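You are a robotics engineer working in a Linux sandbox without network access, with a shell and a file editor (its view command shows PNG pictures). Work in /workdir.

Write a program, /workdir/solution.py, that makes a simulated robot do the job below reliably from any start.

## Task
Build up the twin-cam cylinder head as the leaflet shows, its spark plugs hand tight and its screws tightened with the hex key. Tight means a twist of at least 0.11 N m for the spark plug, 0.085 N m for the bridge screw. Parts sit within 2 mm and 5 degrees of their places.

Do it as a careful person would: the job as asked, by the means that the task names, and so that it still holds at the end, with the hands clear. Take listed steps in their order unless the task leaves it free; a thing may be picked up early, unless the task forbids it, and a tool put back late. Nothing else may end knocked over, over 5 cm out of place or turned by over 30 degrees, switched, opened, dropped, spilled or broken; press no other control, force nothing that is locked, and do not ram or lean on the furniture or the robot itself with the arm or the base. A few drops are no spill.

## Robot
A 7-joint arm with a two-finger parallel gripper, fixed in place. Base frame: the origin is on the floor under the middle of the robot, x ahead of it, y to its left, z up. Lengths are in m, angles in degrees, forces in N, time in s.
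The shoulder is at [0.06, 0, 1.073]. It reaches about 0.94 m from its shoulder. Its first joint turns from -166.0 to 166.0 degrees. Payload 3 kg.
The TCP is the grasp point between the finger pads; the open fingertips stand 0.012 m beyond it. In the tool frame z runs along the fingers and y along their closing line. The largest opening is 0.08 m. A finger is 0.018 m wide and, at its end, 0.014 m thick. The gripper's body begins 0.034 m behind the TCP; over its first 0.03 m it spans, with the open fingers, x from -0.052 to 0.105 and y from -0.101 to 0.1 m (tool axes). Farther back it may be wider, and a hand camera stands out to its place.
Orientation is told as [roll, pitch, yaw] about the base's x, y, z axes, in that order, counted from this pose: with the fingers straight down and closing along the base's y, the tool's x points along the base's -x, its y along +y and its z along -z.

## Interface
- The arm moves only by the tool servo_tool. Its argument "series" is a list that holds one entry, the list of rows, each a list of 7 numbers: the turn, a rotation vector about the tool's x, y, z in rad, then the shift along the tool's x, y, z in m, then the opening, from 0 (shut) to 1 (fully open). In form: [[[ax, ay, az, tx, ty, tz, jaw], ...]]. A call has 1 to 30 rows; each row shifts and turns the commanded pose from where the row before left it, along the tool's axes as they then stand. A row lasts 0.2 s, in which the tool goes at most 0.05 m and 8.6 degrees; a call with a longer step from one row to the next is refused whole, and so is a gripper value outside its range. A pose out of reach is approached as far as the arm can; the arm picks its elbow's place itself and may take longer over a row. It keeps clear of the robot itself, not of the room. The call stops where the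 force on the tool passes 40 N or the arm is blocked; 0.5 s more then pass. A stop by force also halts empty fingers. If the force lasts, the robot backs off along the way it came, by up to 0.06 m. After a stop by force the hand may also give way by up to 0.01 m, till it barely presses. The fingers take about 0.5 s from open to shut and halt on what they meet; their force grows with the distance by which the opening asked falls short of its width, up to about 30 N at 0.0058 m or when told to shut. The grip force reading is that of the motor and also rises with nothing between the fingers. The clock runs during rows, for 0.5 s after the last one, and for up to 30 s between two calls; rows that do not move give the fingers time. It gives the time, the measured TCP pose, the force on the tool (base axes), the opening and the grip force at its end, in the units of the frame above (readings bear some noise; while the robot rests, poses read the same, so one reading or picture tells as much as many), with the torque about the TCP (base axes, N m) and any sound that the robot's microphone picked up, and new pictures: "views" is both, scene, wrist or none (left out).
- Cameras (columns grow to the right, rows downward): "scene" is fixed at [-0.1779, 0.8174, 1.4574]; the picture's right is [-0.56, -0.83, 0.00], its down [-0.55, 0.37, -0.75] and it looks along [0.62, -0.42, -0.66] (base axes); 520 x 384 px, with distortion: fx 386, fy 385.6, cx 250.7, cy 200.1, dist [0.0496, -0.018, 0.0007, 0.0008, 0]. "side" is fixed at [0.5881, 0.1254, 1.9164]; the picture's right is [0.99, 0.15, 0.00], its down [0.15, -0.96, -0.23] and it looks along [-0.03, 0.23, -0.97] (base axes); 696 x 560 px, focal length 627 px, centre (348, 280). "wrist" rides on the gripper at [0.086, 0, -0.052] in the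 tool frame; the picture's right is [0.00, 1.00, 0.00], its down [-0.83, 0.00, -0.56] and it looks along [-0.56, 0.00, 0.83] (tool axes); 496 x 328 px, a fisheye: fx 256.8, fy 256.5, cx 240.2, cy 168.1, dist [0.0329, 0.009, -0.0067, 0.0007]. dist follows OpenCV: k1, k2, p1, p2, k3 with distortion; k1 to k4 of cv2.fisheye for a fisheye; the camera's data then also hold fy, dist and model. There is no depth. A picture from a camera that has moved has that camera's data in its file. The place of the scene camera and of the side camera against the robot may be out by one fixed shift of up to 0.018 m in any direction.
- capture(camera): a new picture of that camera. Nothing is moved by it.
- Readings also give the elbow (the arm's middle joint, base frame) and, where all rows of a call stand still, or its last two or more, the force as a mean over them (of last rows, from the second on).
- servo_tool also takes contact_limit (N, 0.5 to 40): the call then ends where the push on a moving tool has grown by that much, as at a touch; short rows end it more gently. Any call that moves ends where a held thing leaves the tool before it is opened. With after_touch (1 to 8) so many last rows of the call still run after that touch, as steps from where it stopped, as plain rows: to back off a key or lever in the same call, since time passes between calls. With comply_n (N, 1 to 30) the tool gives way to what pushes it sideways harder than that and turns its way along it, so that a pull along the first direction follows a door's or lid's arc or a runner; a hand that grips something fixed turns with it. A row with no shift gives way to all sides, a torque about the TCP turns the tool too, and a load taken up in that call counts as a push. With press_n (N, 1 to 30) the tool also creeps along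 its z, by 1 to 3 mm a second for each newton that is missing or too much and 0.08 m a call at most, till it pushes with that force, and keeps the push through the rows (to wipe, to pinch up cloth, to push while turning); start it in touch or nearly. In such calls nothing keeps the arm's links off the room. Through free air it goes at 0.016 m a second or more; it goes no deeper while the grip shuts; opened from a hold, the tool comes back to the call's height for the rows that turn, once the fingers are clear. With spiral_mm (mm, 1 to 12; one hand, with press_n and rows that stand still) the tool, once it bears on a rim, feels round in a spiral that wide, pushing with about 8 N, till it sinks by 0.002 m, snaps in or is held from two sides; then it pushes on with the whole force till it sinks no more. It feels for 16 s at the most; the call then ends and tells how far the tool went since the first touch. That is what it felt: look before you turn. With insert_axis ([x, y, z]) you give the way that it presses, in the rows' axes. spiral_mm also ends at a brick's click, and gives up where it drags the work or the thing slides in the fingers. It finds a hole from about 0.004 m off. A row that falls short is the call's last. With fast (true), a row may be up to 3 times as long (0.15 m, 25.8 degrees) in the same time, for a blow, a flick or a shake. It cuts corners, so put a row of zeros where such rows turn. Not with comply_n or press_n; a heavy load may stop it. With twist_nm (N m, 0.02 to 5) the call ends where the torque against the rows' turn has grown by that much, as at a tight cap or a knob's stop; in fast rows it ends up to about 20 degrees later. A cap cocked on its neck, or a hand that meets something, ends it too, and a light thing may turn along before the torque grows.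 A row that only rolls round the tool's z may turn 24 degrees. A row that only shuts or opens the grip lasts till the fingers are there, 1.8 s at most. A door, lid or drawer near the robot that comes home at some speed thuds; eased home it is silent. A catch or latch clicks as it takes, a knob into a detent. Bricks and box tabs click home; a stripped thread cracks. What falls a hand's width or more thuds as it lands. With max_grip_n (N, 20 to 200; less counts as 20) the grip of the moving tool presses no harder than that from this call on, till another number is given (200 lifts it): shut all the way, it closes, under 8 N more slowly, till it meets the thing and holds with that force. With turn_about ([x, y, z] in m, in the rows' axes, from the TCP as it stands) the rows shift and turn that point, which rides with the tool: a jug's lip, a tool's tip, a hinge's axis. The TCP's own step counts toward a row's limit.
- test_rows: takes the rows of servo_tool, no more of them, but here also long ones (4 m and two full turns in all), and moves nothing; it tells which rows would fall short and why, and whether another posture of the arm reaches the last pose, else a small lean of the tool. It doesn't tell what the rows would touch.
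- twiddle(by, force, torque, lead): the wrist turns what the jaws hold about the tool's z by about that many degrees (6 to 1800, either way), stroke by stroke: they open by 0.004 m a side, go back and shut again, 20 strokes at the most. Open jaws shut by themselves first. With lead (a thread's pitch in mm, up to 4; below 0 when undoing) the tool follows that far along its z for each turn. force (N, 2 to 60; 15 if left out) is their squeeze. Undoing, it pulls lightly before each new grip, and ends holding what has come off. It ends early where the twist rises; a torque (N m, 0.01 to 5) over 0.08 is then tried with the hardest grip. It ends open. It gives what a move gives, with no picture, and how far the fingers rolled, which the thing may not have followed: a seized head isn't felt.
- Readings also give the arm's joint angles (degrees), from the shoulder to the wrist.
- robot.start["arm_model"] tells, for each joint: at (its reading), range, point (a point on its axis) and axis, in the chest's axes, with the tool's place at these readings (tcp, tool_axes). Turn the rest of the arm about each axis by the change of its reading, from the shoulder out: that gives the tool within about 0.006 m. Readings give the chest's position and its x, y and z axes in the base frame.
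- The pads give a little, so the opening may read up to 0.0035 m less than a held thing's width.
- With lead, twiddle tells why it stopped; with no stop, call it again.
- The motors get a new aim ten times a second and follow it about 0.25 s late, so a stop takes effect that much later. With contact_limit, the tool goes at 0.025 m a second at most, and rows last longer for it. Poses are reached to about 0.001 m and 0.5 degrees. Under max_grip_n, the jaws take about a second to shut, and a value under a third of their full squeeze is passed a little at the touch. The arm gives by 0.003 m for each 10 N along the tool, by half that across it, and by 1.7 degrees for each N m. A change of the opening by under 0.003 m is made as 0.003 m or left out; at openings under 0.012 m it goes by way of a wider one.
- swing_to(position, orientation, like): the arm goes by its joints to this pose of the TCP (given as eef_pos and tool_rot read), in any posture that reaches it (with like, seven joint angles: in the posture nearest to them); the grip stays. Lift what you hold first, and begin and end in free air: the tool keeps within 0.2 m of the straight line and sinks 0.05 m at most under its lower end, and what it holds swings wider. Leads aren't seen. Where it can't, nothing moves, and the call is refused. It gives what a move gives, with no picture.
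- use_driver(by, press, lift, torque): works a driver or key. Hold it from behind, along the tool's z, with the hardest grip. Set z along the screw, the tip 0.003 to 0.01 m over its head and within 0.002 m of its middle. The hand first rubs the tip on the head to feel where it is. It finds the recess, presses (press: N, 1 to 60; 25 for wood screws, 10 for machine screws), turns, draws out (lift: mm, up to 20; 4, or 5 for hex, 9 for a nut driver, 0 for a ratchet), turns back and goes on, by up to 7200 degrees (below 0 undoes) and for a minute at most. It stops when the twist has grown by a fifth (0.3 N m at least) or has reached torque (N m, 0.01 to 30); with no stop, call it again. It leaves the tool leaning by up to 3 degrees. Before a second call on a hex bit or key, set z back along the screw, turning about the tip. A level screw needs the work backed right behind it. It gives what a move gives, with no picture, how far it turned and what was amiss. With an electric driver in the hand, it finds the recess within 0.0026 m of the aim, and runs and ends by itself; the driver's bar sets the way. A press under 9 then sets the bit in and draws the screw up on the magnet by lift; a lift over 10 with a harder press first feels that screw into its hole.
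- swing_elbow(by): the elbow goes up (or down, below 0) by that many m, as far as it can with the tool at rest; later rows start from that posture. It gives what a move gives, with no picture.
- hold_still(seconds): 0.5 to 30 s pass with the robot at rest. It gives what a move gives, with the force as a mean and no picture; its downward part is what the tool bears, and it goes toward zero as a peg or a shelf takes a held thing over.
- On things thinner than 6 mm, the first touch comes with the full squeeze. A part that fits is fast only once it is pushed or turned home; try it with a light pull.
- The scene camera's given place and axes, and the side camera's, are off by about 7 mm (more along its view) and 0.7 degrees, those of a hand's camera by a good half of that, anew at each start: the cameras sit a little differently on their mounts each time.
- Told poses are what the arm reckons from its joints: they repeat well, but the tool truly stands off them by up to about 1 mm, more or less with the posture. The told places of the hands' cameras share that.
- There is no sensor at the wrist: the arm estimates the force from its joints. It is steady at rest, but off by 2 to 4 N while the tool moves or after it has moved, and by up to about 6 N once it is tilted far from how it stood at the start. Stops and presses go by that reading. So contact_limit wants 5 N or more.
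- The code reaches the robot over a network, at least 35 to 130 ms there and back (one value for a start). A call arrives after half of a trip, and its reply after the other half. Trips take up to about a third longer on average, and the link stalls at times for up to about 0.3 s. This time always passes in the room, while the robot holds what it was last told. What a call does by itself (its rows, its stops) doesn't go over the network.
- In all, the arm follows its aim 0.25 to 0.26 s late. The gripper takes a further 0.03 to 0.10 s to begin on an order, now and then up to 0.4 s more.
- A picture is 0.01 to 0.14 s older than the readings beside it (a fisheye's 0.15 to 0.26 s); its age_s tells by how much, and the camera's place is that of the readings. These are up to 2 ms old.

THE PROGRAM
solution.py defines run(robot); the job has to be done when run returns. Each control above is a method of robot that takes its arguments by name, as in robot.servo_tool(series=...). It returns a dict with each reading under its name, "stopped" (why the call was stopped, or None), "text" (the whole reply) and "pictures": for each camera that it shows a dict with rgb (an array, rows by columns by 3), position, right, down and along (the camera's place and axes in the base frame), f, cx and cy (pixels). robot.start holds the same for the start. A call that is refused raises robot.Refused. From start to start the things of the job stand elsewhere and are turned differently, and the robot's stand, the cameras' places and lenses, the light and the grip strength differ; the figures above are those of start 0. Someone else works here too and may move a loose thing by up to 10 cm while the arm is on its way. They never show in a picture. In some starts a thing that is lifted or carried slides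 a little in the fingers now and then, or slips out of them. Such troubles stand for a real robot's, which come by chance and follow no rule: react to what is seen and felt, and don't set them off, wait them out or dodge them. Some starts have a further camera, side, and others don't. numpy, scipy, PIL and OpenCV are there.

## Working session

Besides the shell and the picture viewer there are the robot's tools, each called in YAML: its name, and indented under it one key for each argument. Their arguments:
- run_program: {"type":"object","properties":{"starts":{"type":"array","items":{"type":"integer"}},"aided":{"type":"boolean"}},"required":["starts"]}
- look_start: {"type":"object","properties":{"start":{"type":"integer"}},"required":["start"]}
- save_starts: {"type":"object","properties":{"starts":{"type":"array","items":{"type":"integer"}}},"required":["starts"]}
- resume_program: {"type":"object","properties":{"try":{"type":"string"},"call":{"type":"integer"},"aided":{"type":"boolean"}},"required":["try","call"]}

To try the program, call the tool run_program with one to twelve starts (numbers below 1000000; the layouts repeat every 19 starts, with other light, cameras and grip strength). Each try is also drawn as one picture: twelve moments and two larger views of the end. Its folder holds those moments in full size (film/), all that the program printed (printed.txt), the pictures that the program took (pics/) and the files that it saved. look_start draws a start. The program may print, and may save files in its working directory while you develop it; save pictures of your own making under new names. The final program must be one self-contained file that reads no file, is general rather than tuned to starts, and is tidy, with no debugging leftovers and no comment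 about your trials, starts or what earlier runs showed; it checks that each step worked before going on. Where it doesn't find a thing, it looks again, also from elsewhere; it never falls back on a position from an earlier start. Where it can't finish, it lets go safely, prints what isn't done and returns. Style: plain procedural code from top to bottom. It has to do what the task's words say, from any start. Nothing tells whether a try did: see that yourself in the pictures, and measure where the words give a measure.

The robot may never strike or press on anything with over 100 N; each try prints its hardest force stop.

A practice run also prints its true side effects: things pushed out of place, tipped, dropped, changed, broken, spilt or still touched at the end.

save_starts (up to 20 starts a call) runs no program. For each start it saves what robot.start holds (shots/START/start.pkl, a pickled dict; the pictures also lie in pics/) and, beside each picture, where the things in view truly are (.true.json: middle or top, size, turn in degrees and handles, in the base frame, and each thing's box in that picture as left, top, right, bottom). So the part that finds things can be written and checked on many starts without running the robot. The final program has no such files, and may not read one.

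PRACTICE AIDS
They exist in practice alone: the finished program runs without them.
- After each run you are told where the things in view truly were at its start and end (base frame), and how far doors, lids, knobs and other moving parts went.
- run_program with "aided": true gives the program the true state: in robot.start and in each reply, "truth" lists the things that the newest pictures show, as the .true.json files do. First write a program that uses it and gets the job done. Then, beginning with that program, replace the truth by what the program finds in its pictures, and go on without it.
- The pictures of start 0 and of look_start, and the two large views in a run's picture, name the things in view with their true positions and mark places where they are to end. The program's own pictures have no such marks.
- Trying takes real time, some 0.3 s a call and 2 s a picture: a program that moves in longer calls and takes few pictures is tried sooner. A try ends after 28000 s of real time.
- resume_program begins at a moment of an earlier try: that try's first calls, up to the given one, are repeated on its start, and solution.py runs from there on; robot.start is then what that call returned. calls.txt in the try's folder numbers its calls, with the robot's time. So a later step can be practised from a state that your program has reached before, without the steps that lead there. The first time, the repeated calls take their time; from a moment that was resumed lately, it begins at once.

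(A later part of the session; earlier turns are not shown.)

```bash
cd /workdir; cat src/35_shapes* src/40_head* src/45_find*
```

```text
# ---------------------------------------------------------------- the shapes of things
# A shape is a list of convex solids, given in mm in the thing's own frame.

WOOD, BLACK, STEEL, WHITE, BLUE, RED, BROWN, GREEN, FLOOR, MIRROR = range(10)
COLOURS = np.array([[62, 46, 25], [8, 8, 8], [45, 45, 45], [90, 88, 82], [12, 28, 62], [62, 12, 12], [42, 26, 15], [12, 32, 16], [35, 25, 22], [30, 24, 15]])


def solid(corners, colour):
    """A convex solid: its corners, its planes, and points along its edges with the two normals that meet there."""
    corners = np.array(corners, float) / 1000
    hull = ConvexHull(corners)
    edges = []
    for face, neighbours in enumerate(hull.neighbors):
        for k, other in enumerate(neighbours):
            first, second = hull.equations[[face, other], :3]
            if other > face and first @ second < 0.9999:
                a, b = corners[np.delete(hull.simplices[face], k)]
                n = int(np.clip(np.linalg.norm(b - a) / 0.002, 1, 30))
                edges += [[*(a + (i + 0.5) / n * (b - a)), *unit(b - a), *first, *second] for i in range(n)]
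    return dict(corners=corners, planes=np.unique(hull.equations.round(6), axis=0), edges=np.array(edges), colour=colour)


def box(low, high, colour):
    return solid([(x, y, z) for x in (low[0], high[0]) for y in (low[1], high[1]) for z in (low[2], high[2])], colour)


def circle(r, sides=20):
    a = np.linspace(0, 2 * np.pi, sides, endpoint=False)
    return r * np.stack([np.cos(a), np.sin(a)], 1)


def post(low, high, r, colour, at=(0, 0), top_r=None):
    """A cylinder or cone along z."""
    return solid([(*(p + at), z) for z, size in ((low, r), (high, top_r or r)) for p in circle(size)], colour)


def bar(low, high, section, colour):
    """A prism along x."""
    return solid([(x, *p) for x in (low, high) for p in section], colour)


def lobe(middle, toward):
    nose = 15 * np.array([np.sin(np.radians(toward)), np.cos(np.radians(toward))])
    return bar(middle - 6.2, middle + 6.2, [*circle(12), *(circle(5, 12) + nose)], STEEL)


def camshaft(colour, hub, timing):
    return ([bar(-78, -8.3, circle(8.8), BLACK), bar(-8.3, 8.3, circle(9), colour), bar(8.3, 78, circle(8.8), BLACK),
             bar(78, 99.3, circle(11), STEEL), bar(-101, -78, circle(11), STEEL), bar(-106.5, -100, circle(14), STEEL),
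             bar(-112, -106.5, circle(25.5), BLACK), bar(-112 - hub, -112, circle(20), colour)]
            + [lobe(x, timing * np.sign(x)) for x in (-59.5, -24.5, 24.5, 59.5)])


def tappet(r):
    return [post(0, 23.9, r, MIRROR), post(23.9, 24, r, STEEL)]


OCTAGON = np.array([(y * a, z * b) for y, z in ((8.2, 6), (4.6, 9.7)) for a in (-1, 1) for b in (-1, 1)])
SHAPES = {
    'plug': [post(0, 12.8, 6.6, BLACK), post(12.8, 21.7, 8.9, STEEL), post(21.7, 32.6, 10.3, STEEL),
             post(32.6, 67.7, 6, WHITE), post(67.7, 75.8, 2.5, STEEL)],
    'large tappet': tappet(15),
    'small tappet': tappet(13) + [post(23, 24.1, 9.75, BLACK)],
    'inlet cam': camshaft(BLUE, 14, -44),
    'exhaust cam': camshaft(RED, 1.5, 44),
    'bridge': [box((-9, -72, 0), (9, 72, 17.9), MIRROR), box((-9, -72, 17.9), (9, 72, 18), STEEL)]
              + [post(17, 18.1, r, BLACK, (0, y)) for y, r in ((-64, 2.9), (-19, 3.5), (19, 3.5), (64, 2.9))],
    'screw': [post(0, 24.8, 2.75, BLACK), post(24.8, 30.6, 4.8, BLACK)],
    'key': [solid([(x * a, *(p * size)) for x, size in ((33.2, 1), (36.7, 0.6)) for a in (-1, 1) for p in OCTAGON], RED),
            post(-24.5, -9, 4.5, RED, top_r=8), post(-102, -24.5, 2.6, BLACK), box((-5, -4, 9), (5, 4, 9.8), BLACK)],
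    'stand': [box((-35, -35, 0), (35, 35, 40), BROWN)],
    'block': [box((-115, -30, 0), (115, 30, 20), BROWN)]
             + [post(19, 20.1, r, BLACK, (x, 0)) for x, r in ((-95, 3.2), (-65, 3.2), (-35, 3.2), (-5, 3.2), (40, 7), (90, 7))],
    'rack': [box((-100, -70, 0), (100, 70, 8), BROWN)]
            + [bar(x - 6.5, x + 6.5, [(y, 0), (y, 20.5), (y + 15 * a, 35.5), (y + 18 * a, 34), (y + 18 * a, 0)], BROWN)
               for x in (-88, 88) for y in (-40, 40) for a in (-1, 1)],
    'leaflet': [bar(-210, 210, [(2, 0), (0, 3), (166, 249), (168, 246)], WHITE)],
    'head': [box((-121, -96, -82), (121, 96, -73), GREEN), box((-94, -67, -73), (94, 67, -16), STEEL), box((-97.5, -72, -16), (97.5, 72, 0), STEEL)]
            + [part for a in (-1, 1) for b in (-1, 1) for part in (
                post(-73, -66, 6.5, STEEL, (109 * a, 84 * b)), post(22, 31, 3.5, STEEL, (88 * a, 19 * b)),
                box((79 * a, 0, 0), (97.5 * a, 72 * b, 22.5), STEEL), box((8 * a, 66 * b, -59), (76 * a, 77 * b, -21), STEEL),
                box((11 * a, 77 * b, -43), (17 * a, 88 * b, -37), STEEL), box((67 * a, 77 * b, -43), (73 * a, 88 * b, -37), STEEL))],
}


def corners_of(kind):
    return np.vstack([part['corners'] for part in SHAPES[kind]])


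def size_of(kind):
    return np.ptp(corners_of(kind), axis=0).max()


def middle_of(kind, pose):
    return apply(pose, (corners_of(kind).min(0) + corners_of(kind).max(0)) / 2)


def cast(shape, origins, ways):
    """For each ray, how far it goes till it meets the shape (infinity if it does not), and the colour there."""
    far = np.full(np.broadcast(origins, ways).shape[:-1], np.inf)
    colour = np.full(far.shape, WOOD)
    for part in shape:
        normals, offsets = part['planes'][:, :3], part['planes'][:, 3]
        facing = ways @ normals.T + 1e-12
        meets = -(origins @ normals.T + offsets) / facing
        entry = np.where(facing < 0, meets, -np.inf).max(-1)
        nearer = (entry < np.where(facing > 0, meets, np.inf).min(-1)) & (entry < far) & (entry > 0)
        far[nearer], colour[nearer] = entry[nearer], part['colour']
    return far, colour


def outline_of(shape, eye, others=()):
    """Marks along the edges at which the colour changes, as seen from a point in the shape's frame.

    Others are further shapes, with their poses in that frame, which may hide it or stand behind it.
    """
    edges = np.vstack([part['edges'] for part in shape])
    sight = edges[:, :3] - eye
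    first, second = (edges[:, 6:9] * sight).sum(1), (edges[:, 9:] * sight).sum(1)
    sharp = (edges[:, 6:9] * edges[:, 9:]).sum(1) < 0.8
    keep = (first * second < 0) | (sharp & (first < 0))
    edges, sight = edges[keep], sight[keep]
    side = 0.0004 * unit(np.cross(sight, edges[:, 3:6]))
    ways = unit(np.stack([sight, sight - side, sight + side]))
    far, colour = cast(shape, eye, ways)
    own = np.isfinite(far[1:]).any(0)
    for other, pose in others:
        depth, tint = cast(other, apply(inverse(pose), eye), ways @ pose[:3, :3])
        far, colour = np.minimum(far, depth), np.where(depth < far, tint, colour)
    faint = (colour[1] == colour[2]) | np.isin(colour[1:], (WOOD, MIRROR)).all(0)
    keep = (far[0] > np.linalg.norm(sight, axis=1) - 0.0005) & own & ~faint
    return np.hstack([edges[:, :6], unit(COLOURS[colour[2]] - COLOURS[colour[1]])])[keep]


def surface_of(kind):
    return np.vstack([part['edges'][::2, :3] for part in SHAPES[kind]] + [corners_of(kind)])


def covered(cam, kind, pose, margin, colours=()):
    """Where a picture shows a thing, with a margin in pixels. Its parts in these colours are left out."""
    cover = np.zeros(cam['rgb'].shape[:2], np.uint8)
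    for part in SHAPES[kind]:
        points = apply(pose, np.vstack([part['corners'], part['edges'][:, :3]]))
        points = points[angle(points - cam['pose'][:3, 3], cam['pose'][:3, 2]) < 80]
        if len(points) and part['colour'] not in colours:
            cv2.fillConvexPoly(cover, cv2.convexHull(project(cam, points).round().astype(np.int32)), 1)
    return cv2.dilate(cover, np.ones((2 * margin + 1,) * 2, np.uint8)) > 0


def outline_among(thing, pose):
    """The outline of a thing in a pose, among the things near it, as a function of the eye's place."""
    others = [(SHAPES[other['kind']], inverse(pose) @ other['pose']) for other in things
              if other is not thing and other is not arm['load'] and np.linalg.norm(other['pose'][:3, 3] - pose[:3, 3])
              < 0.08 + (size_of(other['kind']) + size_of(thing['kind'])) / 2]
    return lambda eye: outline_of(SHAPES[thing['kind']], eye, others)
# ---------------------------------------------------------------- the head and the hand's camera
# The head's frame: the origin is in the middle of its deck, x runs along the camshafts, away from
# their gears, and y toward the inlet side.

DECK = 0.082            # the deck's height over the bench
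WALL = 0.0225           # the height of the bearing walls, and of the camshafts' axes, over the deck
WALL_X, CAM_Y, SCREW_Y, DOWEL_Y, PLUG_X = 0.088, 0.043, 0.064, 0.019, 0.042
BORE_X = (-0.0595, -0.0245, 0.0245, 0.0595)


def head_marks():
    marks = [ring_marks(np.array([x, side * CAM_Y, -0.0007]), r, LIGHTER, 24)
             for x in BORE_X for side, r in ((1, 0.0154), (-1, 0.0134))]
    for side in (-1, 1):
        marks.append(ring_marks(np.array([side * PLUG_X, 0, -0.0007]), 0.0072, LIGHTER, 24))
        marks.append(rectangle_marks(np.array([0, side * 0.0625, 0]), 0.0065, 0.0052,
                                     unit([1, 0.4, 0] if side > 0 else [0, 0.7, 0.7]), 0.002))
        marks += [ring_marks(np.array([side * WALL_X, y, WALL - 0.0003]), 0.003, LIGHTER, 12) for y in (-SCREW_Y, SCREW_Y)]
    return np.vstack(marks)


def pad_marks(opening):
    """Where the dark pads meet the white fingers, in the tool's frame."""
    marks = []
    for side in (-1, 1):
        y = side * (opening / 2 + PAD[0])
        marks.append(line_marks((0.009, y, -0.004), (0.009, y, 0.007), side * LIGHTER, 10))
        y = side * (opening / 2 + PAD[1])
        marks.append(line_marks((-0.007, y, PAD[2]), (0.008, y, PAD[2]), side * LIGHTER, 10))
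        y = side * opening / 2
        marks.append(line_marks((0.009, y + side * 0.001, PAD[3]), (0.009, y + side * 0.008, PAD[3]), -side * LIGHTER, 6))
    return np.vstack(marks)


PAD = [0.0092, 0.0085, -0.0058, 0.0091]


def mount_camera(cam):
    """Put a picture of the hand's camera in its true place, and mask out the hand."""
    cam['tool'] = cam['told'] @ inverse(room['told mount'])
    cam['pose'] = cam['tool'] @ room['mount']
    clear = np.zeros(cam['rgb'].shape[:2], np.uint8)
    clear[4:-4, 4:-4] = 1
    half = cam['opening'] / 2
    for side in (-1, 1):
        for lump in ([(-0.0005, -0.006), (-0.0005, 0.012), (0.015, 0.012), (0.016, -0.006)],
                     [(0.008, -0.006), (0.016, -0.006), (0.028, -0.022), (0.028, -0.04), (0, -0.04), (0.008, -0.02)]):
            points = [(x, side * (half + y), z) for y, z in lump for x in (-0.0095, 0.0095)]
            cv2.fillConvexPoly(clear, cv2.convexHull(project(cam, apply(cam['tool'], points)).astype(np.int32)), 0)
    rim = [(-0.02, y, -0.033) for y in np.linspace(-0.11, 0.11, 23)] + [(0.03, y, -0.033) for y in (0.11, 0, -0.11)]
    cv2.fillPoly(clear, [project(cam, apply(cam['tool'], rim)).astype(np.int32)], 0)
    cam['clear'] = cv2.erode(clear, np.ones((3, 3), np.uint8)).astype(np.float32)
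    return cam


def look():
    """A picture from the hand's camera, with the arm at rest. Empty fingers are opened, and a load is masked out."""
    rows = 2
    if not arm['load'] and arm['jaw'] < 1 and headroom(relief(0.004), arm['pose'][None], fingers(0.08))[0] > 0.002:
        arm['jaw'], rows = 1.0, 4
    cam = camera(send(still(rows), views='wrist')['pictures']['wrist'])
    cam.update(told=cam['pose'], opening=arm['opening'], reading=arm['pose'])
    mount_camera(cam)
    if arm['load']:
        cam['clear'][covered(cam, arm['load']['kind'], cam['tool'] @ arm['held'], 4)] = 0
    return cam


def spot_green_plate(cam):
    """Where a picture shows the head's green base plate, or None."""
    r, g, b = cv2.GaussianBlur(cam['rgb'], (0, 0), 0.8).transpose(2, 0, 1)
    pixels = np.argwhere((g > 1.25 * r) & (g > 1.1 * b) & (g > 20))[:, ::-1]
    points = on_level(cam, pixels, room['bench'] + 0.005)
    points = points[(radius(points) < 1.0) & (radius(points) > 0.25), :2]
    if len(points) < 60:
        return None
    points = points[np.linalg.norm(points - np.median(points, 0), axis=1) < 0.25]
    return np.array([*cv2.minEnclosingCircle(points.astype(np.float32))[0], room['bench'] + DECK]) if len(points) > 50 else None


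def match_deck(cam, guess):
    """The head's rough pose from the pattern of its bores, and how well that pattern matches."""
    patch = grid(0.074, 0.07, 0.002)
    pattern = np.ones(patch.shape[:2], np.float32)
    for x, y, r, shade in ([(x, CAM_Y, 0.0155, 0.5) for x in BORE_X] + [(x, -CAM_Y, 0.0135, 0.5) for x in BORE_X]
                           + [(x, 0, 0.007, 0.1) for x in (-PLUG_X, PLUG_X)]):
        pattern[np.linalg.norm(patch - [x, y, 0], axis=2) < r] = shade
    pattern, grey, best = cv2.GaussianBlur(pattern, (0, 0), 1), cam['rgb'].min(2), (0, None)
    for yaw in range(0, 180, 2):
        area = apply(shift(guess) @ turn(Z, yaw), grid(0.2, 0.2, 0.002))
        match = cv2.matchTemplate(sample(grey, project(cam, area)), pattern, cv2.TM_CCOEFF_NORMED)
        row, column = np.unravel_index(match.argmax(), match.shape)
        if match[row, column] > best[0]:
            best = match[row, column], shift(area[row + len(patch) // 2, column + len(patch[0]) // 2]) @ turn(Z, yaw)
    if best[1] is None:
        return best
    label = grid(0.006, 0.006, 0.002)
    inlet, exhaust = (sample(cam['rgb'], project(cam, apply(best[1], label + [0, y, 0]))).mean((0, 1)) for y in (0.0625, -0.0625))
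    return best[0], best[1] @ turn(Z, 0 if (exhaust - inlet) @ WARMER > 0 else 180)


def calibrate(cams):
    """Find the camera's true mount and the head's pose together, from the bores and the finger pads in all pictures."""
    marks = head_marks()
    mounts = np.array([inverse(cam['reading']) @ cam['told'] for cam in cams])
    room['told mount'] = frame(Rotation.from_matrix(mounts[:, :3, :3]).mean().as_matrix(), mounts[:, :3, 3].mean(0))
    for first in (True, False, False):
        seen, shares = [], []
        for cam in map(mount_camera, cams):
            pads, whole = pad_marks(cam['opening']), dict(cam, clear=np.ones_like(cam['clear']))
            for view, outline, pose, slack in ((cam, marks, room['head'], (0.01, 0.01, 0.01, 1, 1, 2)),
                                               (whole, pads, cam['tool'], (0.008, 0.008, 0.008, 0.1, 0.1, 0.5))):
                if first:
                    middle = apply(pose, outline[:, :3].mean(0))
                    way = rays(view, project(view, middle) + best_shift(view, outline, pose, 32))
                    eye = cam['pose'][:3, 3]
                    pose = shift(eye + way * np.linalg.norm(middle - eye) - middle) @ pose
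                pose, share = fit_pose([view], lambda eye: outline, pose, slack, (9, 6, 4, 2.5, 2) if first else (3, 2))
                pixels, across, _, found = find_edges(view, outline, pose, 2)
                if share > 0.4:
                    seen.append((cam, outline is pads, outline[found, :3], pixels[found], across[found]))
                shares.append(share)

        def misses(x):
            mount, head = room['mount'] @ nudge(x), room['head'] @ nudge([*x[6:9], 0, 0, x[9]])
            parts = [((project(dict(cam, pose=cam['tool'] @ mount), apply(cam['tool'] if on_hand else head, points)) - pixels)
                      * across).sum(1) * (1.5 if on_hand else 1) for cam, on_hand, points, pixels, across in seen]
            return np.concatenate(parts + [x * 50])

        x = least_squares(misses, np.zeros(10), loss='soft_l1', f_scale=0.7, x_scale=0.001).x
        room['mount'], room['head'] = room['mount'] @ nudge(x), room['head'] @ nudge([*x[6:9], 0, 0, x[9]])
    room['bench'] = room['head'][2, 3] - DECK
    return np.median(shares) > 0.5 and np.median(np.abs(misses(np.zeros(10)))) < 0.8



def viewpoint(target, distance, spin=0.0, lean=0.0):
    """The tool pose at which the hand's camera looks at a point from this distance."""
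    pose = posture(target, spin, lean)
    return shift(-pose[:3, :3] @ apply(room['mount'], distance * Z)) @ pose


def start_up(robot):
    start = robot.start
    arm.update(robot=robot, model=start['arm_model'], chest=np.array(start['chest position']),
               jaw=1.0, load=None, failed=[], aim=np.eye(4))
    take_readings(start)
    room.clear()
    things.clear()
    room['bench'] = 0.74
    room['told mount'] = room['mount'] = inverse(arm['pose']) @ camera(start['pictures']['wrist'])['pose']


def glances():
    """Pictures that may show the head: first those of the fixed cameras, then the hand's from all round the robot."""
    for name in ('scene', 'side'):
        if name in arm['robot'].start['pictures']:
            yield camera(arm['robot'].start['pictures'][name])
    for yaw in (0, 45, 90, 135, -45, -90, -135):
        travel(viewpoint(apply(turn(Z, yaw), (0.65, 0, room['bench'])), 0.45, 0, -10), 0.3)
        yield look()


def measure_head(cam):
    """Take pictures from all round the head, and fix its pose and the camera's mount by them."""
    cams, middle = [cam], room['head'][:3, 3]
    for spin in (-100, -30, 45, 120, 195):
        travel(posture(middle + 0.1 * Z, spin), DECK + 0.1)
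        cams.append(look())
    for leans in ((25, 15), (-25, -15, -5)):
        views = [viewpoint(middle, 0.2, 0, lean) for lean in leans]
        travel(views[solve_joints(views)[1].argmax()], DECK + 0.1)
        cams.append(look())
    learn_wood(cams)
    return calibrate(cams)


def find_head():
    bench, mount = room['bench'], room['mount']
    for guess in map(spot_green_plate, glances()):
        if guess is not None:
            travel(viewpoint(guess, 0.32, 0, -10), 0.21)
            cam = look()
            score, room['head'] = match_deck(cam, guess)
            if score > 0.4 and measure_head(cam):
                things.append(dict(kind='head', pose=room['head'], fitted=True))
                return
            room.update(bench=bench, mount=mount)
            del room['head']
    raise Lost('the cylinder head is not to be found')
```

```bash
cd /workdir; cat src/50_survey* src/60_plan*
```

```text
# ---------------------------------------------------------------- finding things on the bench

def lying(height, pitch):
    return shift(0, 0, height) @ turn(Y, pitch)


# For each kind, in the order of the search: how many there are, and the ways in which it rests on the bench.
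STOCK = {
    'leaflet': (1, [shift(0, 0, 0)]),
    'key': (1, [shift(0, 0, 0.112)]),
    'inlet cam': (1, [shift(0, 0, 0.036), lying(0.018, 4)]),
    'exhaust cam': (1, [shift(0, 0, 0.036), lying(0.018, 4)]),
    'block': (1, [shift(0, 0, 0)]),
    'rack': (1, [shift(0, 0, 0)]),
    'stand': (1, [shift(0, 0, 0)]),
    'bridge': (2, [shift(0, 0, 0)]),
    'plug': (2, [lying(0.010, 90) @ shift(0, 0, -0.038)]),
    'large tappet': (4, [shift(0, 0, 0)]),
    'small tappet': (4, [shift(0, 0, 0)]),
    'screw': (4, [lying(0.0043, 84) @ shift(0, 0, -0.0155)]),
}
CAMS = 'inlet cam', 'exhaust cam'
TAPPETS = 'large tappet', 'small tappet'
RODS = 'plug', 'screw'
ROUND = TAPPETS + RODS


def hues(rgb):
    """Redness, blueness and brightness, on a log scale."""
    level = np.log(rgb + 2)
    return level[..., 0] - level[..., 1], level[..., 2] - level[..., 1], level.mean(-1)


def learn_wood(cams):
    spots = apply(room['head'], grid(0.5, 0.15, 0.005) - [0, 0.04, DECK])
    red, blue, _ = hues(np.vstack([sample(cam['rgb'], project(cam, spots))[sample(cam['clear'], project(cam, spots)) > 0.99] for cam in cams]))
    yellowish = (blue < -0.2) & (red > 0.05) & (red < 0.5)
    room['wood'] = np.percentile(red[yellowish], 40), np.median(blue[yellowish])


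def sort_colours(cam):
    """One layer for each colour, told against the bench's wood; all are zero where the picture does not count."""
    red, blue, light = hues(cv2.GaussianBlur(cam['rgb'], (0, 0), 0.6))
    red, blue = red - room['wood'][0], blue - room['wood'][1]
    wooden = np.hypot(red, blue) < 0.06
    light = light - (np.clip(np.median(light[wooden]), 4.3, 5.0) if wooden.sum() > 2000 else 4.7)
    grey, lit = blue - red > 0.28, light > -1.3
    label = np.select([red > 0.5, lit & (blue > 0.65), lit & (red < -0.38) & (blue < 0.28), (light < -1.05) | (grey & (light < -0.55)),
                       grey, blue > 0.15, red > 0.07], [RED, BLUE, GREEN, BLACK, STEEL, FLOOR, BROWN], WOOD)
    cam['colours'] = np.eye(len(COLOURS), dtype=np.float32)[label] * cam['clear'][..., None]


def blank_out(cams, thing):
    """Take a thing that is known out of the pictures' colour layers. Bases, on which others may lie, stay."""
    for cam in cams:
        cam['colours'][covered(cam, thing['kind'], thing['pose'], 1, () if thing['kind'] == 'stand' else (BROWN, GREEN))] = 0


def colour_map(cams, spots):
    """The share of each colour at a grid of points, from the pictures that look most squarely down on them."""
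    votes = np.zeros(spots.shape[:2] + (len(COLOURS),), np.float32)
    for cam in cams:
        square = np.clip(-unit(spots - cam['pose'][:3, 3])[..., 2], 0, 1)
        rows, columns = np.flatnonzero((square > 0.55).any(1)), np.flatnonzero((square > 0.55).any(0))
        if len(rows):
            part = np.s_[rows[0]:rows[-1] + 1, columns[0]:columns[-1] + 1]
            votes[part] += sample(cam['colours'], project(cam, spots[part])) * square[part][..., None] ** 12
    return votes / (votes.sum(2, keepdims=True) + 0.002)


def top_view(kind, rest, step):
    """A resting thing from above, as weights for its colours and for the rim around it, and its mean height."""
    corners = apply(rest, corners_of(kind))
    half = step * np.ceil((np.linalg.norm(corners[:, :2], axis=1).max() + 0.007) / step)
    above = grid(half, half, step) + Z
    far, colour = cast(SHAPES[kind], apply(inverse(rest), above), -rest[2, :3])
    inside = np.isfinite(far)
    if kind == 'leaflet':
        inside &= above[..., 1] < 0.03
    colour[(colour == WHITE) | (colour == MIRROR)] = STEEL
    gap = step * cv2.distanceTransform(np.uint8(~inside), cv2.DIST_L2, 3)
    layers = {c: inside & (colour == c) for c in np.unique(colour[inside])}
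    layers['rim'] = (gap > 0.0025) & (gap < 0.007) & ~np.isfinite(far)
    total = sum(layer.sum() ** 0.5 for layer in layers.values())
    return {c: np.float32(layer / layer.sum() ** 0.5 / total) for c, layer in layers.items()}, np.mean(1 - far[inside])


def likely_poses(cams, kind, zone):
    """Where the pictures look like a thing of this kind, as scores and poses, the best first."""
    found, step = [], 0.0015 if size_of(kind) < 0.1 else 0.003
    for rest in STOCK[kind][1]:
        layers, height = top_view(kind, rest, step)
        spots = apply(zone['pose'], grid(*zone['half'], step) + height * Z)
        shares = colour_map(cams, spots)
        unknown = 1 - shares.sum(2)
        maps = {c: shares[..., c] for c in layers if c != 'rim'}
        maps['rim'] = shares[..., WOOD] + shares[..., GREEN] + (0 if BROWN in maps else shares[..., BROWN] + 0.5 * shares[..., FLOOR])
        size = len(layers['rim'])
        best, best_yaw = np.zeros(unknown.shape), np.zeros(unknown.shape)
        for yaw in {'leaflet': range(-20, 21, 2), 'large tappet': [0], 'small tappet': [0]}.get(kind, range(0, 360, 10 if size_of(kind) < 0.1 else 4)):
            turned = cv2.getRotationMatrix2D((size // 2, size // 2), -yaw, 1)
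            score = sum(cv2.filter2D(maps[c] + 0.5 * unknown, -1, cv2.warpAffine(layer, turned, (size, size)))
                        for c, layer in layers.items())
            best_yaw[score > best] = yaw
            best = np.maximum(best, score)
        for _ in range(STOCK[kind][0] + 3):
            row, column = np.unravel_index(best.argmax(), best.shape)
            found.append((best[row, column], shift(spots[row, column] - height * Z) @ frame(zone['pose'][:3, :3]) @ turn(Z, best_yaw[row, column]) @ rest))
            cv2.circle(best, (int(column), int(row)), 8, 0, -1)
    return sorted(found, key=lambda item: -item[0])


def best_views(cams, kind, pose, n=4):
    """The pictures that show a thing best, without what other things hide."""
    points = apply(pose, corners_of(kind)[::3])[None]
    views = [dict(cam, clear=cam['colours'].sum(2)) for cam in cams]
    worth = [sample(view['clear'], project(view, points)).mean() / np.linalg.norm(view['pose'][:3, 3] - pose[:3, 3]) ** 2 for view in views]
    return [views[i] for i in np.argsort(worth)[::-1][:n] if worth[i] > 0.35 * max(worth)]


def upright(kind, pose):
    """A round thing's pose, turned about its own axis so that its y axis is level."""
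    if kind not in ROUND:
        return pose
    down = -pose[2, :3] if abs(pose[2, 2]) < 0.9 else pose[0, :3]
    return pose @ turn(Z, heading(down))


def refit(views, thing, rise=0.0002, tilt=0.1, reaches=(6, 4, 2.5, 2)):
    """Set a thing's pose by its outline in pictures, and tell how well that fits. Its height and tilt may be out by so much."""
    kind, pose = thing['kind'], thing['pose']
    pose, share = fit_pose(views, outline_among(thing, pose), pose, (0.005, 0.005, rise, tilt, tilt, 5), reaches,
                           shift(middle_of(kind, pose)))
    thing['pose'] = upright(kind, pose)
    return share


def fit_roll(views, thing, rolls):
    """Turn a camshaft about its axis so that its lobes stand as the pictures show them."""
    tries = []
    for roll in rolls:
        pose = thing['pose'] @ turn(X, roll)
        outline = outline_among(thing, pose)

        def lobes(eye):
            marks = outline(eye)
            return marks[(abs(marks[:, 0]) < 0.07) & (np.hypot(marks[:, 1], marks[:, 2]) > 0.0125)]

        tries.append(fit_pose(views, lobes, pose, (1e-4, 1e-4, 1e-4, 8, 0.01, 0.01), (3, 2), pose))
    thing['pose'] = max(tries, key=lambda item: item[1])[0]


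def lies_flat(thing):
    """Whether there is bare bench under all of a thing."""
    return headroom(relief(0.001, thing), thing['pose'][None], surface_of(thing['kind'])) > apply(
        thing['pose'], surface_of(thing['kind']))[:, 2].min() - room['bench'] - 0.001


def locate(views, thing):
    """A thing's exact pose from several pictures, and how well its outline fits. What lies on the bare bench has a known height."""
    kind = thing['kind']
    if kind in CAMS:
        refit(views, thing, 0.003, 4)
        fit_roll(views, thing, range(0, 360, 20))
        return refit(views, thing, 0.001, 1.5)
    if kind in RODS:
        share = refit(views, thing, 0.003, 4)
        if not lies_flat(thing):
            return share
        middle = middle_of(kind, thing['pose'])
        thing['pose'] = shift(*middle[:2], room['bench']) @ turn(Z, heading(thing['pose'][:3, 2])) @ STOCK[kind][1][0]
    return refit(views, thing, 0.001, 3) if kind == 'key' else refit(views, thing)


def of_kind(kind):
    return [thing for thing in things if thing['kind'] == kind]


def missing():
    return [kind for kind in STOCK if len(of_kind(kind)) < STOCK[kind][0]]


def add_thing(cams, thing):
    things.append(thing)
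    blank_out(cams, thing)


def forget(thing):
    things[:] = [other for other in things if other is not thing]


def search(cams, zone):
    """Look through pictures for all that is missing."""
    for cam in cams:
        sort_colours(cam)
    for thing in things:
        if thing is not arm['load']:
            blank_out(cams, thing)
    for kind in missing():
        for score, pose in likely_poses(cams, kind, zone):
            if kind not in missing() or score < (0.55 if kind in CAMS else 0.62):
                break
            if any(np.linalg.norm(middle_of(kind, pose) - middle_of(kind, other['pose'])) < 0.01 for other in of_kind(kind)):
                continue
            thing, views = dict(kind=kind, pose=pose, fitted=False), best_views(cams, kind, pose)
            if views and (locate(views, thing) > 0.45 or kind == 'leaflet'):
                add_thing(cams, thing)


def overhead(target, height):
    """An easy tool pose whose camera looks down on a point, as squarely as it can."""
    ways = np.array([(spin, lean) for spin in (0, 180) for lean in (-34, -20, 0, 20, 34, 50)])
    views = [viewpoint(target, height, *way) for way in ways]
    joints, reached = solve_joints(views)
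    slant = np.array([angle((view @ room['mount'])[:3, 2], -Z) for view in views])
    return views[np.argmin(slant / 15 + 6 * strain(joints) + abs(ways[:, 0] - spin_of(arm['pose'])) / 300 + 100 * ~reached)]


def survey(rows):
    """Pictures from above of the bench, along rows of (y, height, x's) in the head's frame."""
    cams = []
    for y, height, xs in rows:
        for x in xs:
            spot = apply(room['head'], (x, y, -DECK))
            if radius(spot) < 0.98:
                spot -= unit((spot - SHOULDER) * [1, 1, 0]) * max(0, radius(spot) - 0.85)
                travel(overhead(spot, height), 0.17)
                cams.append(look())
    return cams


FIRST_ROWS = [(-0.17, 0.27, np.linspace(-0.51, 0.51, 7)), (-0.02, 0.35, (0.42, 0.25, -0.25, -0.42)), (0.12, 0.27, np.linspace(-0.51, 0.51, 7))]
SECOND_ROWS = [(-0.24, 0.22, np.linspace(-0.56, 0.56, 8)), (-0.06, 0.22, np.linspace(-0.56, 0.56, 8)), (0.17, 0.22, np.linspace(-0.56, 0.56, 8))]


# ---------------------------------------------------------------- room for the hand

MAP = np.array([0.8, 0.5])      # half the size of the height map, in the head's frame; a cell is 1 mm wide
PLAY = 0.0035                   # how far an open finger stands off the thing that it takes or leaves


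def map_frame(slope):
    """Base frame to map. With a slope, the map is sheared: it shows the room for a hand that comes in aslant."""
    shear = np.eye(4)
    shear[:2, 2] = np.negative(slope)
    return shear @ shift(*MAP, DECK) @ inverse(room['head'])


def heights(thing, slope):
    """The cells of the height map that a thing covers, and its heights there over the bench."""
    key = thing['pose'].tobytes(), slope
    if key not in thing.setdefault('mapped', {}):
        pose = map_frame(slope) @ thing['pose']
        corners = apply(pose, corners_of(thing['kind']))[:, :2]
        low, high = (np.clip(ends * 1000, 0, 2000 * MAP).astype(int) for ends in (corners.min(0), corners.max(0) + 0.002))
        cells = np.mgrid[low[0]:high[0], low[1]:high[1], 1000:1001].transpose(1, 2, 3, 0)[:, :, 0] / 1000
        top = 1 - cast(SHAPES[thing['kind']], apply(inverse(pose), cells), -inverse(pose)[:3, 2])[0]
        thing['mapped'][key] = np.s_[low[0]:high[0], low[1]:high[1]], top
    return thing['mapped'][key]


def relief(margin, without=None, slope=(0, 0)):
    """The height map of all things but one, each grown sideways by a margin."""
    level = np.zeros((2000 * MAP).astype(int), np.float32)
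    for thing in things:
        if thing is not without and thing is not arm['load']:
            cells, top = heights(thing, slope)
            level[cells] = np.maximum(level[cells], top)
    return cv2.dilate(level, cv2.getStructuringElement(cv2.MORPH_ELLIPSE, (int(2000 * margin) + 1,) * 2)), map_frame(slope)


def headroom(terrain, poses, points):
    """For each pose, the least height of its points over a height map."""
    level, poses = terrain[0], np.float32(terrain[1] @ poses)
    at = poses[:, :3, :3] @ np.float32(points).swapaxes(-1, -2) + poses[:, :3, 3:]
    rows, columns = (np.clip(at[:, i] * 1000 + 0.5, 0, level.shape[i] - 1).astype(np.int32) for i in (0, 1))
    return (at[:, 2] - level[rows, columns]).min(1)


def skin(low, high, step):
    """Points on the faces of a box that is given in mm."""
    axes = [np.linspace(a, b, int(np.ceil((b - a) / step)) + 1) for a, b in zip(low, high)]
    points = np.stack(np.meshgrid(*axes), -1).reshape(-1, 3)
    return points[((points == low) | (points == high)).any(1)] / 1000


FINGER = np.vstack([skin((-9, 0, -6), (9, 14.5, 12), 3.7), skin((-9, 6, -15), (9, 21, -9), 6), skin((-9, 4, -34), (9, 26, -20), 7)])
PALM = np.vstack([skin((-20, -101, -68), (20, 101, -34), 10), skin((-35, -101, -100), (35, 101, -75), 14),
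                  skin((-52, -22, -82), (-25, 22, -45), 10), skin((30, -19, -100), (108, 19, -66), 13),
                  skin((56, -19, -60), (103, 19, -58), 10), skin((74, -19, -52), (96, 19, -49), 10),
                  skin((-45, -45, -260), (45, 45, -110), 23)])
BALL = np.array([(x, y, -np.sqrt(0.058 ** 2 - x * x - y * y)) for x, y, _ in grid(0.056, 0.056, 0.016).reshape(-1, 3) if np.hypot(x, y) < 0.058])


def fingers(opening):
    return np.vstack([(FINGER + opening / 2 * Y) * [1, side, 1] for side in (-1, 1)])


def arm_headroom(terrain, joints):
    """The same for the arm's wrist and forearm, whose shell bulges to one side."""
    _, axes, points = chain(joints)
    balls = [points[:, 5] + back * (points[:, 3] - points[:, 5]) + aside * axes[:, 5] for back, aside in
             ((0, -0.005), (0, 0.04), (0, 0.075), (0.15, 0.07), (0.3, 0.07), (0.2, 0), (0.4, 0), (0.7, 0), (1, 0))]
    return headroom(terrain, np.tile(np.eye(4), (len(joints), 1, 1)), np.concatenate([b[:, None] + BALL for b in balls], 1))


def strain(joints):
    """Grows from zero as a posture comes near the ends of the joints' ranges."""
    low, high = np.array(arm['model']['range']).T
    low[3] = 18
    return (np.clip(1 - np.minimum(joints - low, high - joints) / 25, 0, 1) ** 2).sum(1)


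def surroundings(thing, slope=(0, 0)):
    """Height maps without a thing, grown by several margins in mm."""
    return {margin: relief(margin / 1000, thing, slope) for margin in (1, 4, 8, 13)}


def tool_costs(tools, openings, maps):
    """How awkward each of these tool poses is; infinity where the hand has no room or the arm does not reach."""
    cost = (angle(tools[:, :3, 2], -Z) / 35) ** 2 + 4 * np.abs(tools[:, 2, 1])
    good = (tools[:, 2, 2] < -0.45) & (np.abs(tools[:, 2, 1]) < 0.72)
    for opening in np.unique(openings[good]):
        some = np.flatnonzero(good & (openings == opening))
        good[some] = headroom(maps[1], tools[some], fingers(opening)) > 0.0004
        some = some[good[some]]
        cost[some] += sum(weight * (headroom(maps[margin], tools[some], fingers(opening)) < 0) for margin, weight in ((4, 1.5), (8, 0.5)))
    good[good] = headroom(maps[4], tools[good], PALM) > 0.002
    if good.any():
        joints, reached = solve_joints(tools[good])
        spare = arm_headroom(maps[8], joints)
        cost[good] += (4 * strain(joints) + np.clip(2 - headroom(maps[13], tools[good], PALM) / 0.004, 0, 2)
                       + np.clip(2 - spare / 0.025, 0, 2))
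        good[good] = reached & (spare > 0.01)
    for tool in arm['failed']:
        cost += 6 * ((np.linalg.norm(tools[:, :3, 3] - tool[:3, 3], axis=1) < 0.02) & (np.abs(tools - tool).max((1, 2)) < 0.3))
    return np.where(good, cost, np.inf)


# ---------------------------------------------------------------- ways to hold things
# A grip is the tool's pose in the thing's frame, the thing's width there, a cost, and what it is good for:
# to fit the thing into its place, to carry it, to drag it between the fingers, or to press on it with shut fingers.

FIT, CARRY, DRAG, PRESS = range(4)


def grip(middle, closing, pointing, width, cost, use, within=np.eye(4)):
    """The pads' middle lies at a point given in mm. The hand may take it either way round."""
    pose = frame(np.array([np.cross(closing, pointing), closing, pointing]).T, np.array(middle) / 1000) @ shift(0, 0, -0.003)
    return [dict(pose=within @ pose @ turn(Z, half), width=width / 1000, cost=cost, use=use,
                 opening=0.0 if use == PRESS else min(width / 1000 + 2 * PLAY, 0.08)) for half in (0, 180)]


def slanted(degrees, toward=X):
    """Down the z axis, leaning toward another axis."""
    return np.sin(np.radians(degrees)) * toward - np.cos(np.radians(degrees)) * Z


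def corner(degrees):
    """How far a pad reaches beyond its middle, in mm, when the hand leans by this much."""
    return 9 * (abs(np.sin(np.radians(degrees))) + abs(np.cos(np.radians(degrees))))


SLANTS = 0, -15, 15, -30, 30, -43, 43


def stem_grips(at, width, depths, fits):
    """Grips across a plug or a screw; the pads reach past its axis by one of the depths."""
    return [g for n, depth in enumerate(depths) for slant in (35, 45, 55, 70, 90, 110, 125, 135)
            for g in grip((depth - corner(slant), 0, at), Y, slanted(slant), width,
                          1.5 * n + (abs(slant - 45) / 20 if fits and slant < 60 else 0), FIT if fits and slant < 60 and n < 2 else CARRY)]


def skew_grips(kind, at, length, width, skews, tips):
    """Grips at an angle to a lying plug or screw, which turns between the pads; the fingertips end at one of these heights."""
    grips = []
    for skew in skews:
        a = np.radians(abs(skew))
        span = min(length * np.sin(a) + width * np.cos(a), (24 * np.sin(a) + width) / np.cos(a))
        within = inverse(STOCK[kind][1][0]) @ shift(at / 1000, 0, 0) @ turn(Z, skew)
        grips += [g for n, tip in enumerate(tips) for slant in SLANTS
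                  for g in grip((0, 0, tip + corner(slant)), Y, slanted(slant), round(span), 3 + n + np.sin(2 * a), CARRY, within)]
    return grips


def press_grips(points, within=np.eye(4)):
    """The shut fingertips on top of a thing, at one of these points in mm."""
    return [g for point in points for yaw in range(0, 180, 15) for slant in SLANTS
            for g in grip((0, 0, corner(slant)), Y, slanted(slant), 0, 3, PRESS,
                          within @ shift(np.array(point) / 1000) @ turn(Z, yaw) @ shift(offset(slant) / 1000, 0, 0))]


def offset(slant):
    """Where the pads' middle lies, in mm, from the lowest edge of fingertips that lean by this much."""
    return 9 * np.sign(slant) * (np.cos(np.radians(slant)) - abs(np.sin(np.radians(slant))))


def tappet_grips(width):
    return ([g for slant in (0, 10, 20, 30, 40) for g in grip((0, 0, 11.7 + corner(slant)), Y, slanted(slant), width, 0, FIT)]
            + [g for slant in (15, 30, 45, 90, 135, 150) for g in grip((0, 0, 14), Y, slanted(slant), width, 1, CARRY)]
            + grip((-7, 0, 18), Y, slanted(47), width, 3, CARRY)
            + [g for slant in (0, 15) for roll in (-12, 12)
               for g in grip((0, 0, 0), Y, slanted(slant), width + 3, 3, CARRY, shift(0, 0, 0.02) @ turn(X, roll))]
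            + [g for slant in (0, 15, 30, 45) for g in grip((offset(slant), 0, 24 + corner(slant)), Y, slanted(slant), 0, 3, PRESS)])


def cam_grips():
    stations = [(-2, -3.5, 0, 17.6, 0, FIT)]
    stations += [(1 if slant > 20 else -4, 0, slant, 17.6, 1 + abs(slant) / 15, FIT) for slant in (0, -15, 15, -30, 30)]
    stations += [(-42, 0, 0, 17.6, 5, CARRY), (42, 0, 0, 17.6, 5, DRAG), (-88, 0, 0, 22, 5, DRAG), (-86, 0, -20, 22, 5, DRAG)]
    stations += [(90, 0, slant, 22, 5, DRAG) for slant in (20, 0, -20, -40)]
    across = [g for x, z, slant, width, cost, use in stations for roll in range(0, 360, 6)
              for g in grip((x, 0, z), Y, slanted(slant), width, cost, use, turn(X, roll))]
    return across + [g for roll in range(-180, 180, 10)
                     for g in grip((0, 0, 18.3), X, -Z, 61.4, 4, CARRY if abs(roll) < 45 else DRAG, turn(X, roll))]


GRIPS = {
    'plug': stem_grips(50, 12, (8.5, 6, 4), True) + stem_grips(27, 21, (8,), False) + stem_grips(59, 12, (6,), False)
            + skew_grips('plug', 7, 76, 19, (-45, -30, -15, 15, 30, 45), (1.5, 6)) + skew_grips('plug', 0, 76, 3, (90,), (1.5, 6))
            + press_grips([(-11, 0, 20), (12, 0, 16), (25, 0, 16)], inverse(STOCK['plug'][1][0])),
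    'screw': stem_grips(27.7, 10, (3.9, 2.5), True) + stem_grips(12, 6, (2.7,), False)
             + skew_grips('screw', 0, 31, 10, (-75, -60, -45, -30, -15, 15, 30, 45, 60, 75, 90), (0.8, 2.5))
             + press_grips([(12, 0, 10)], inverse(STOCK['screw'][1][0])),
    'large tappet': tappet_grips(30),
    'small tappet': tappet_grips(26),
    'inlet cam': cam_grips(),
    'exhaust cam': cam_grips(),
    'bridge': [g for at in (0, -14, 14, -26, 26, -45, 45, -62, 62) for slant in SLANTS
               for g in grip((0, at, 3.5 + corner(slant)), X, slanted(slant, Y), 18, abs(at) / 12 + abs(slant) / 30, FIT if abs(at) < 30 else DRAG)]
              + press_grips([(0, at, 18) for at in (0, -45, 45)]),
    'key': [g for slant in SLANTS + (-53, 53) for g in grip((0, 0, -3), Y, slanted(slant), 16.5, 0, CARRY if slant else FIT)]
           + [g for slant in SLANTS + (-53, 53) for g in grip((0, 0, 0), X, slanted(slant, Y), 73.5, 1, CARRY)],
}


def likenesses(kind, pose):
    """All poses in which a thing looks and fits just as in this one."""
    return np.array([pose @ turn(Z, a) for a in range(0, 360, 10 if kind in ROUND else 360 if kind in CAMS else 180)])


def grip_costs(kind, pose, uses, maps, wanted=True):
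    """For each grip on a thing in this pose, its cost and the tool's pose. Only wanted grips with these uses count."""
    poses, openings, costs, use = (np.array([g[key] for g in GRIPS[kind]]) for key in ('pose', 'opening', 'cost', 'use'))
    tools = likenesses(kind, pose)[:, None] @ poses
    tried = np.zeros(tools.shape[:2], bool) | (np.isin(use, uses) & wanted)
    table = np.full(tried.shape, np.inf)
    table[tried] = tool_costs(tools[tried], np.broadcast_to(openings, tried.shape)[tried], maps)
    return table.min(0) + costs, tools[table.argmin(0), np.arange(len(costs))]
```

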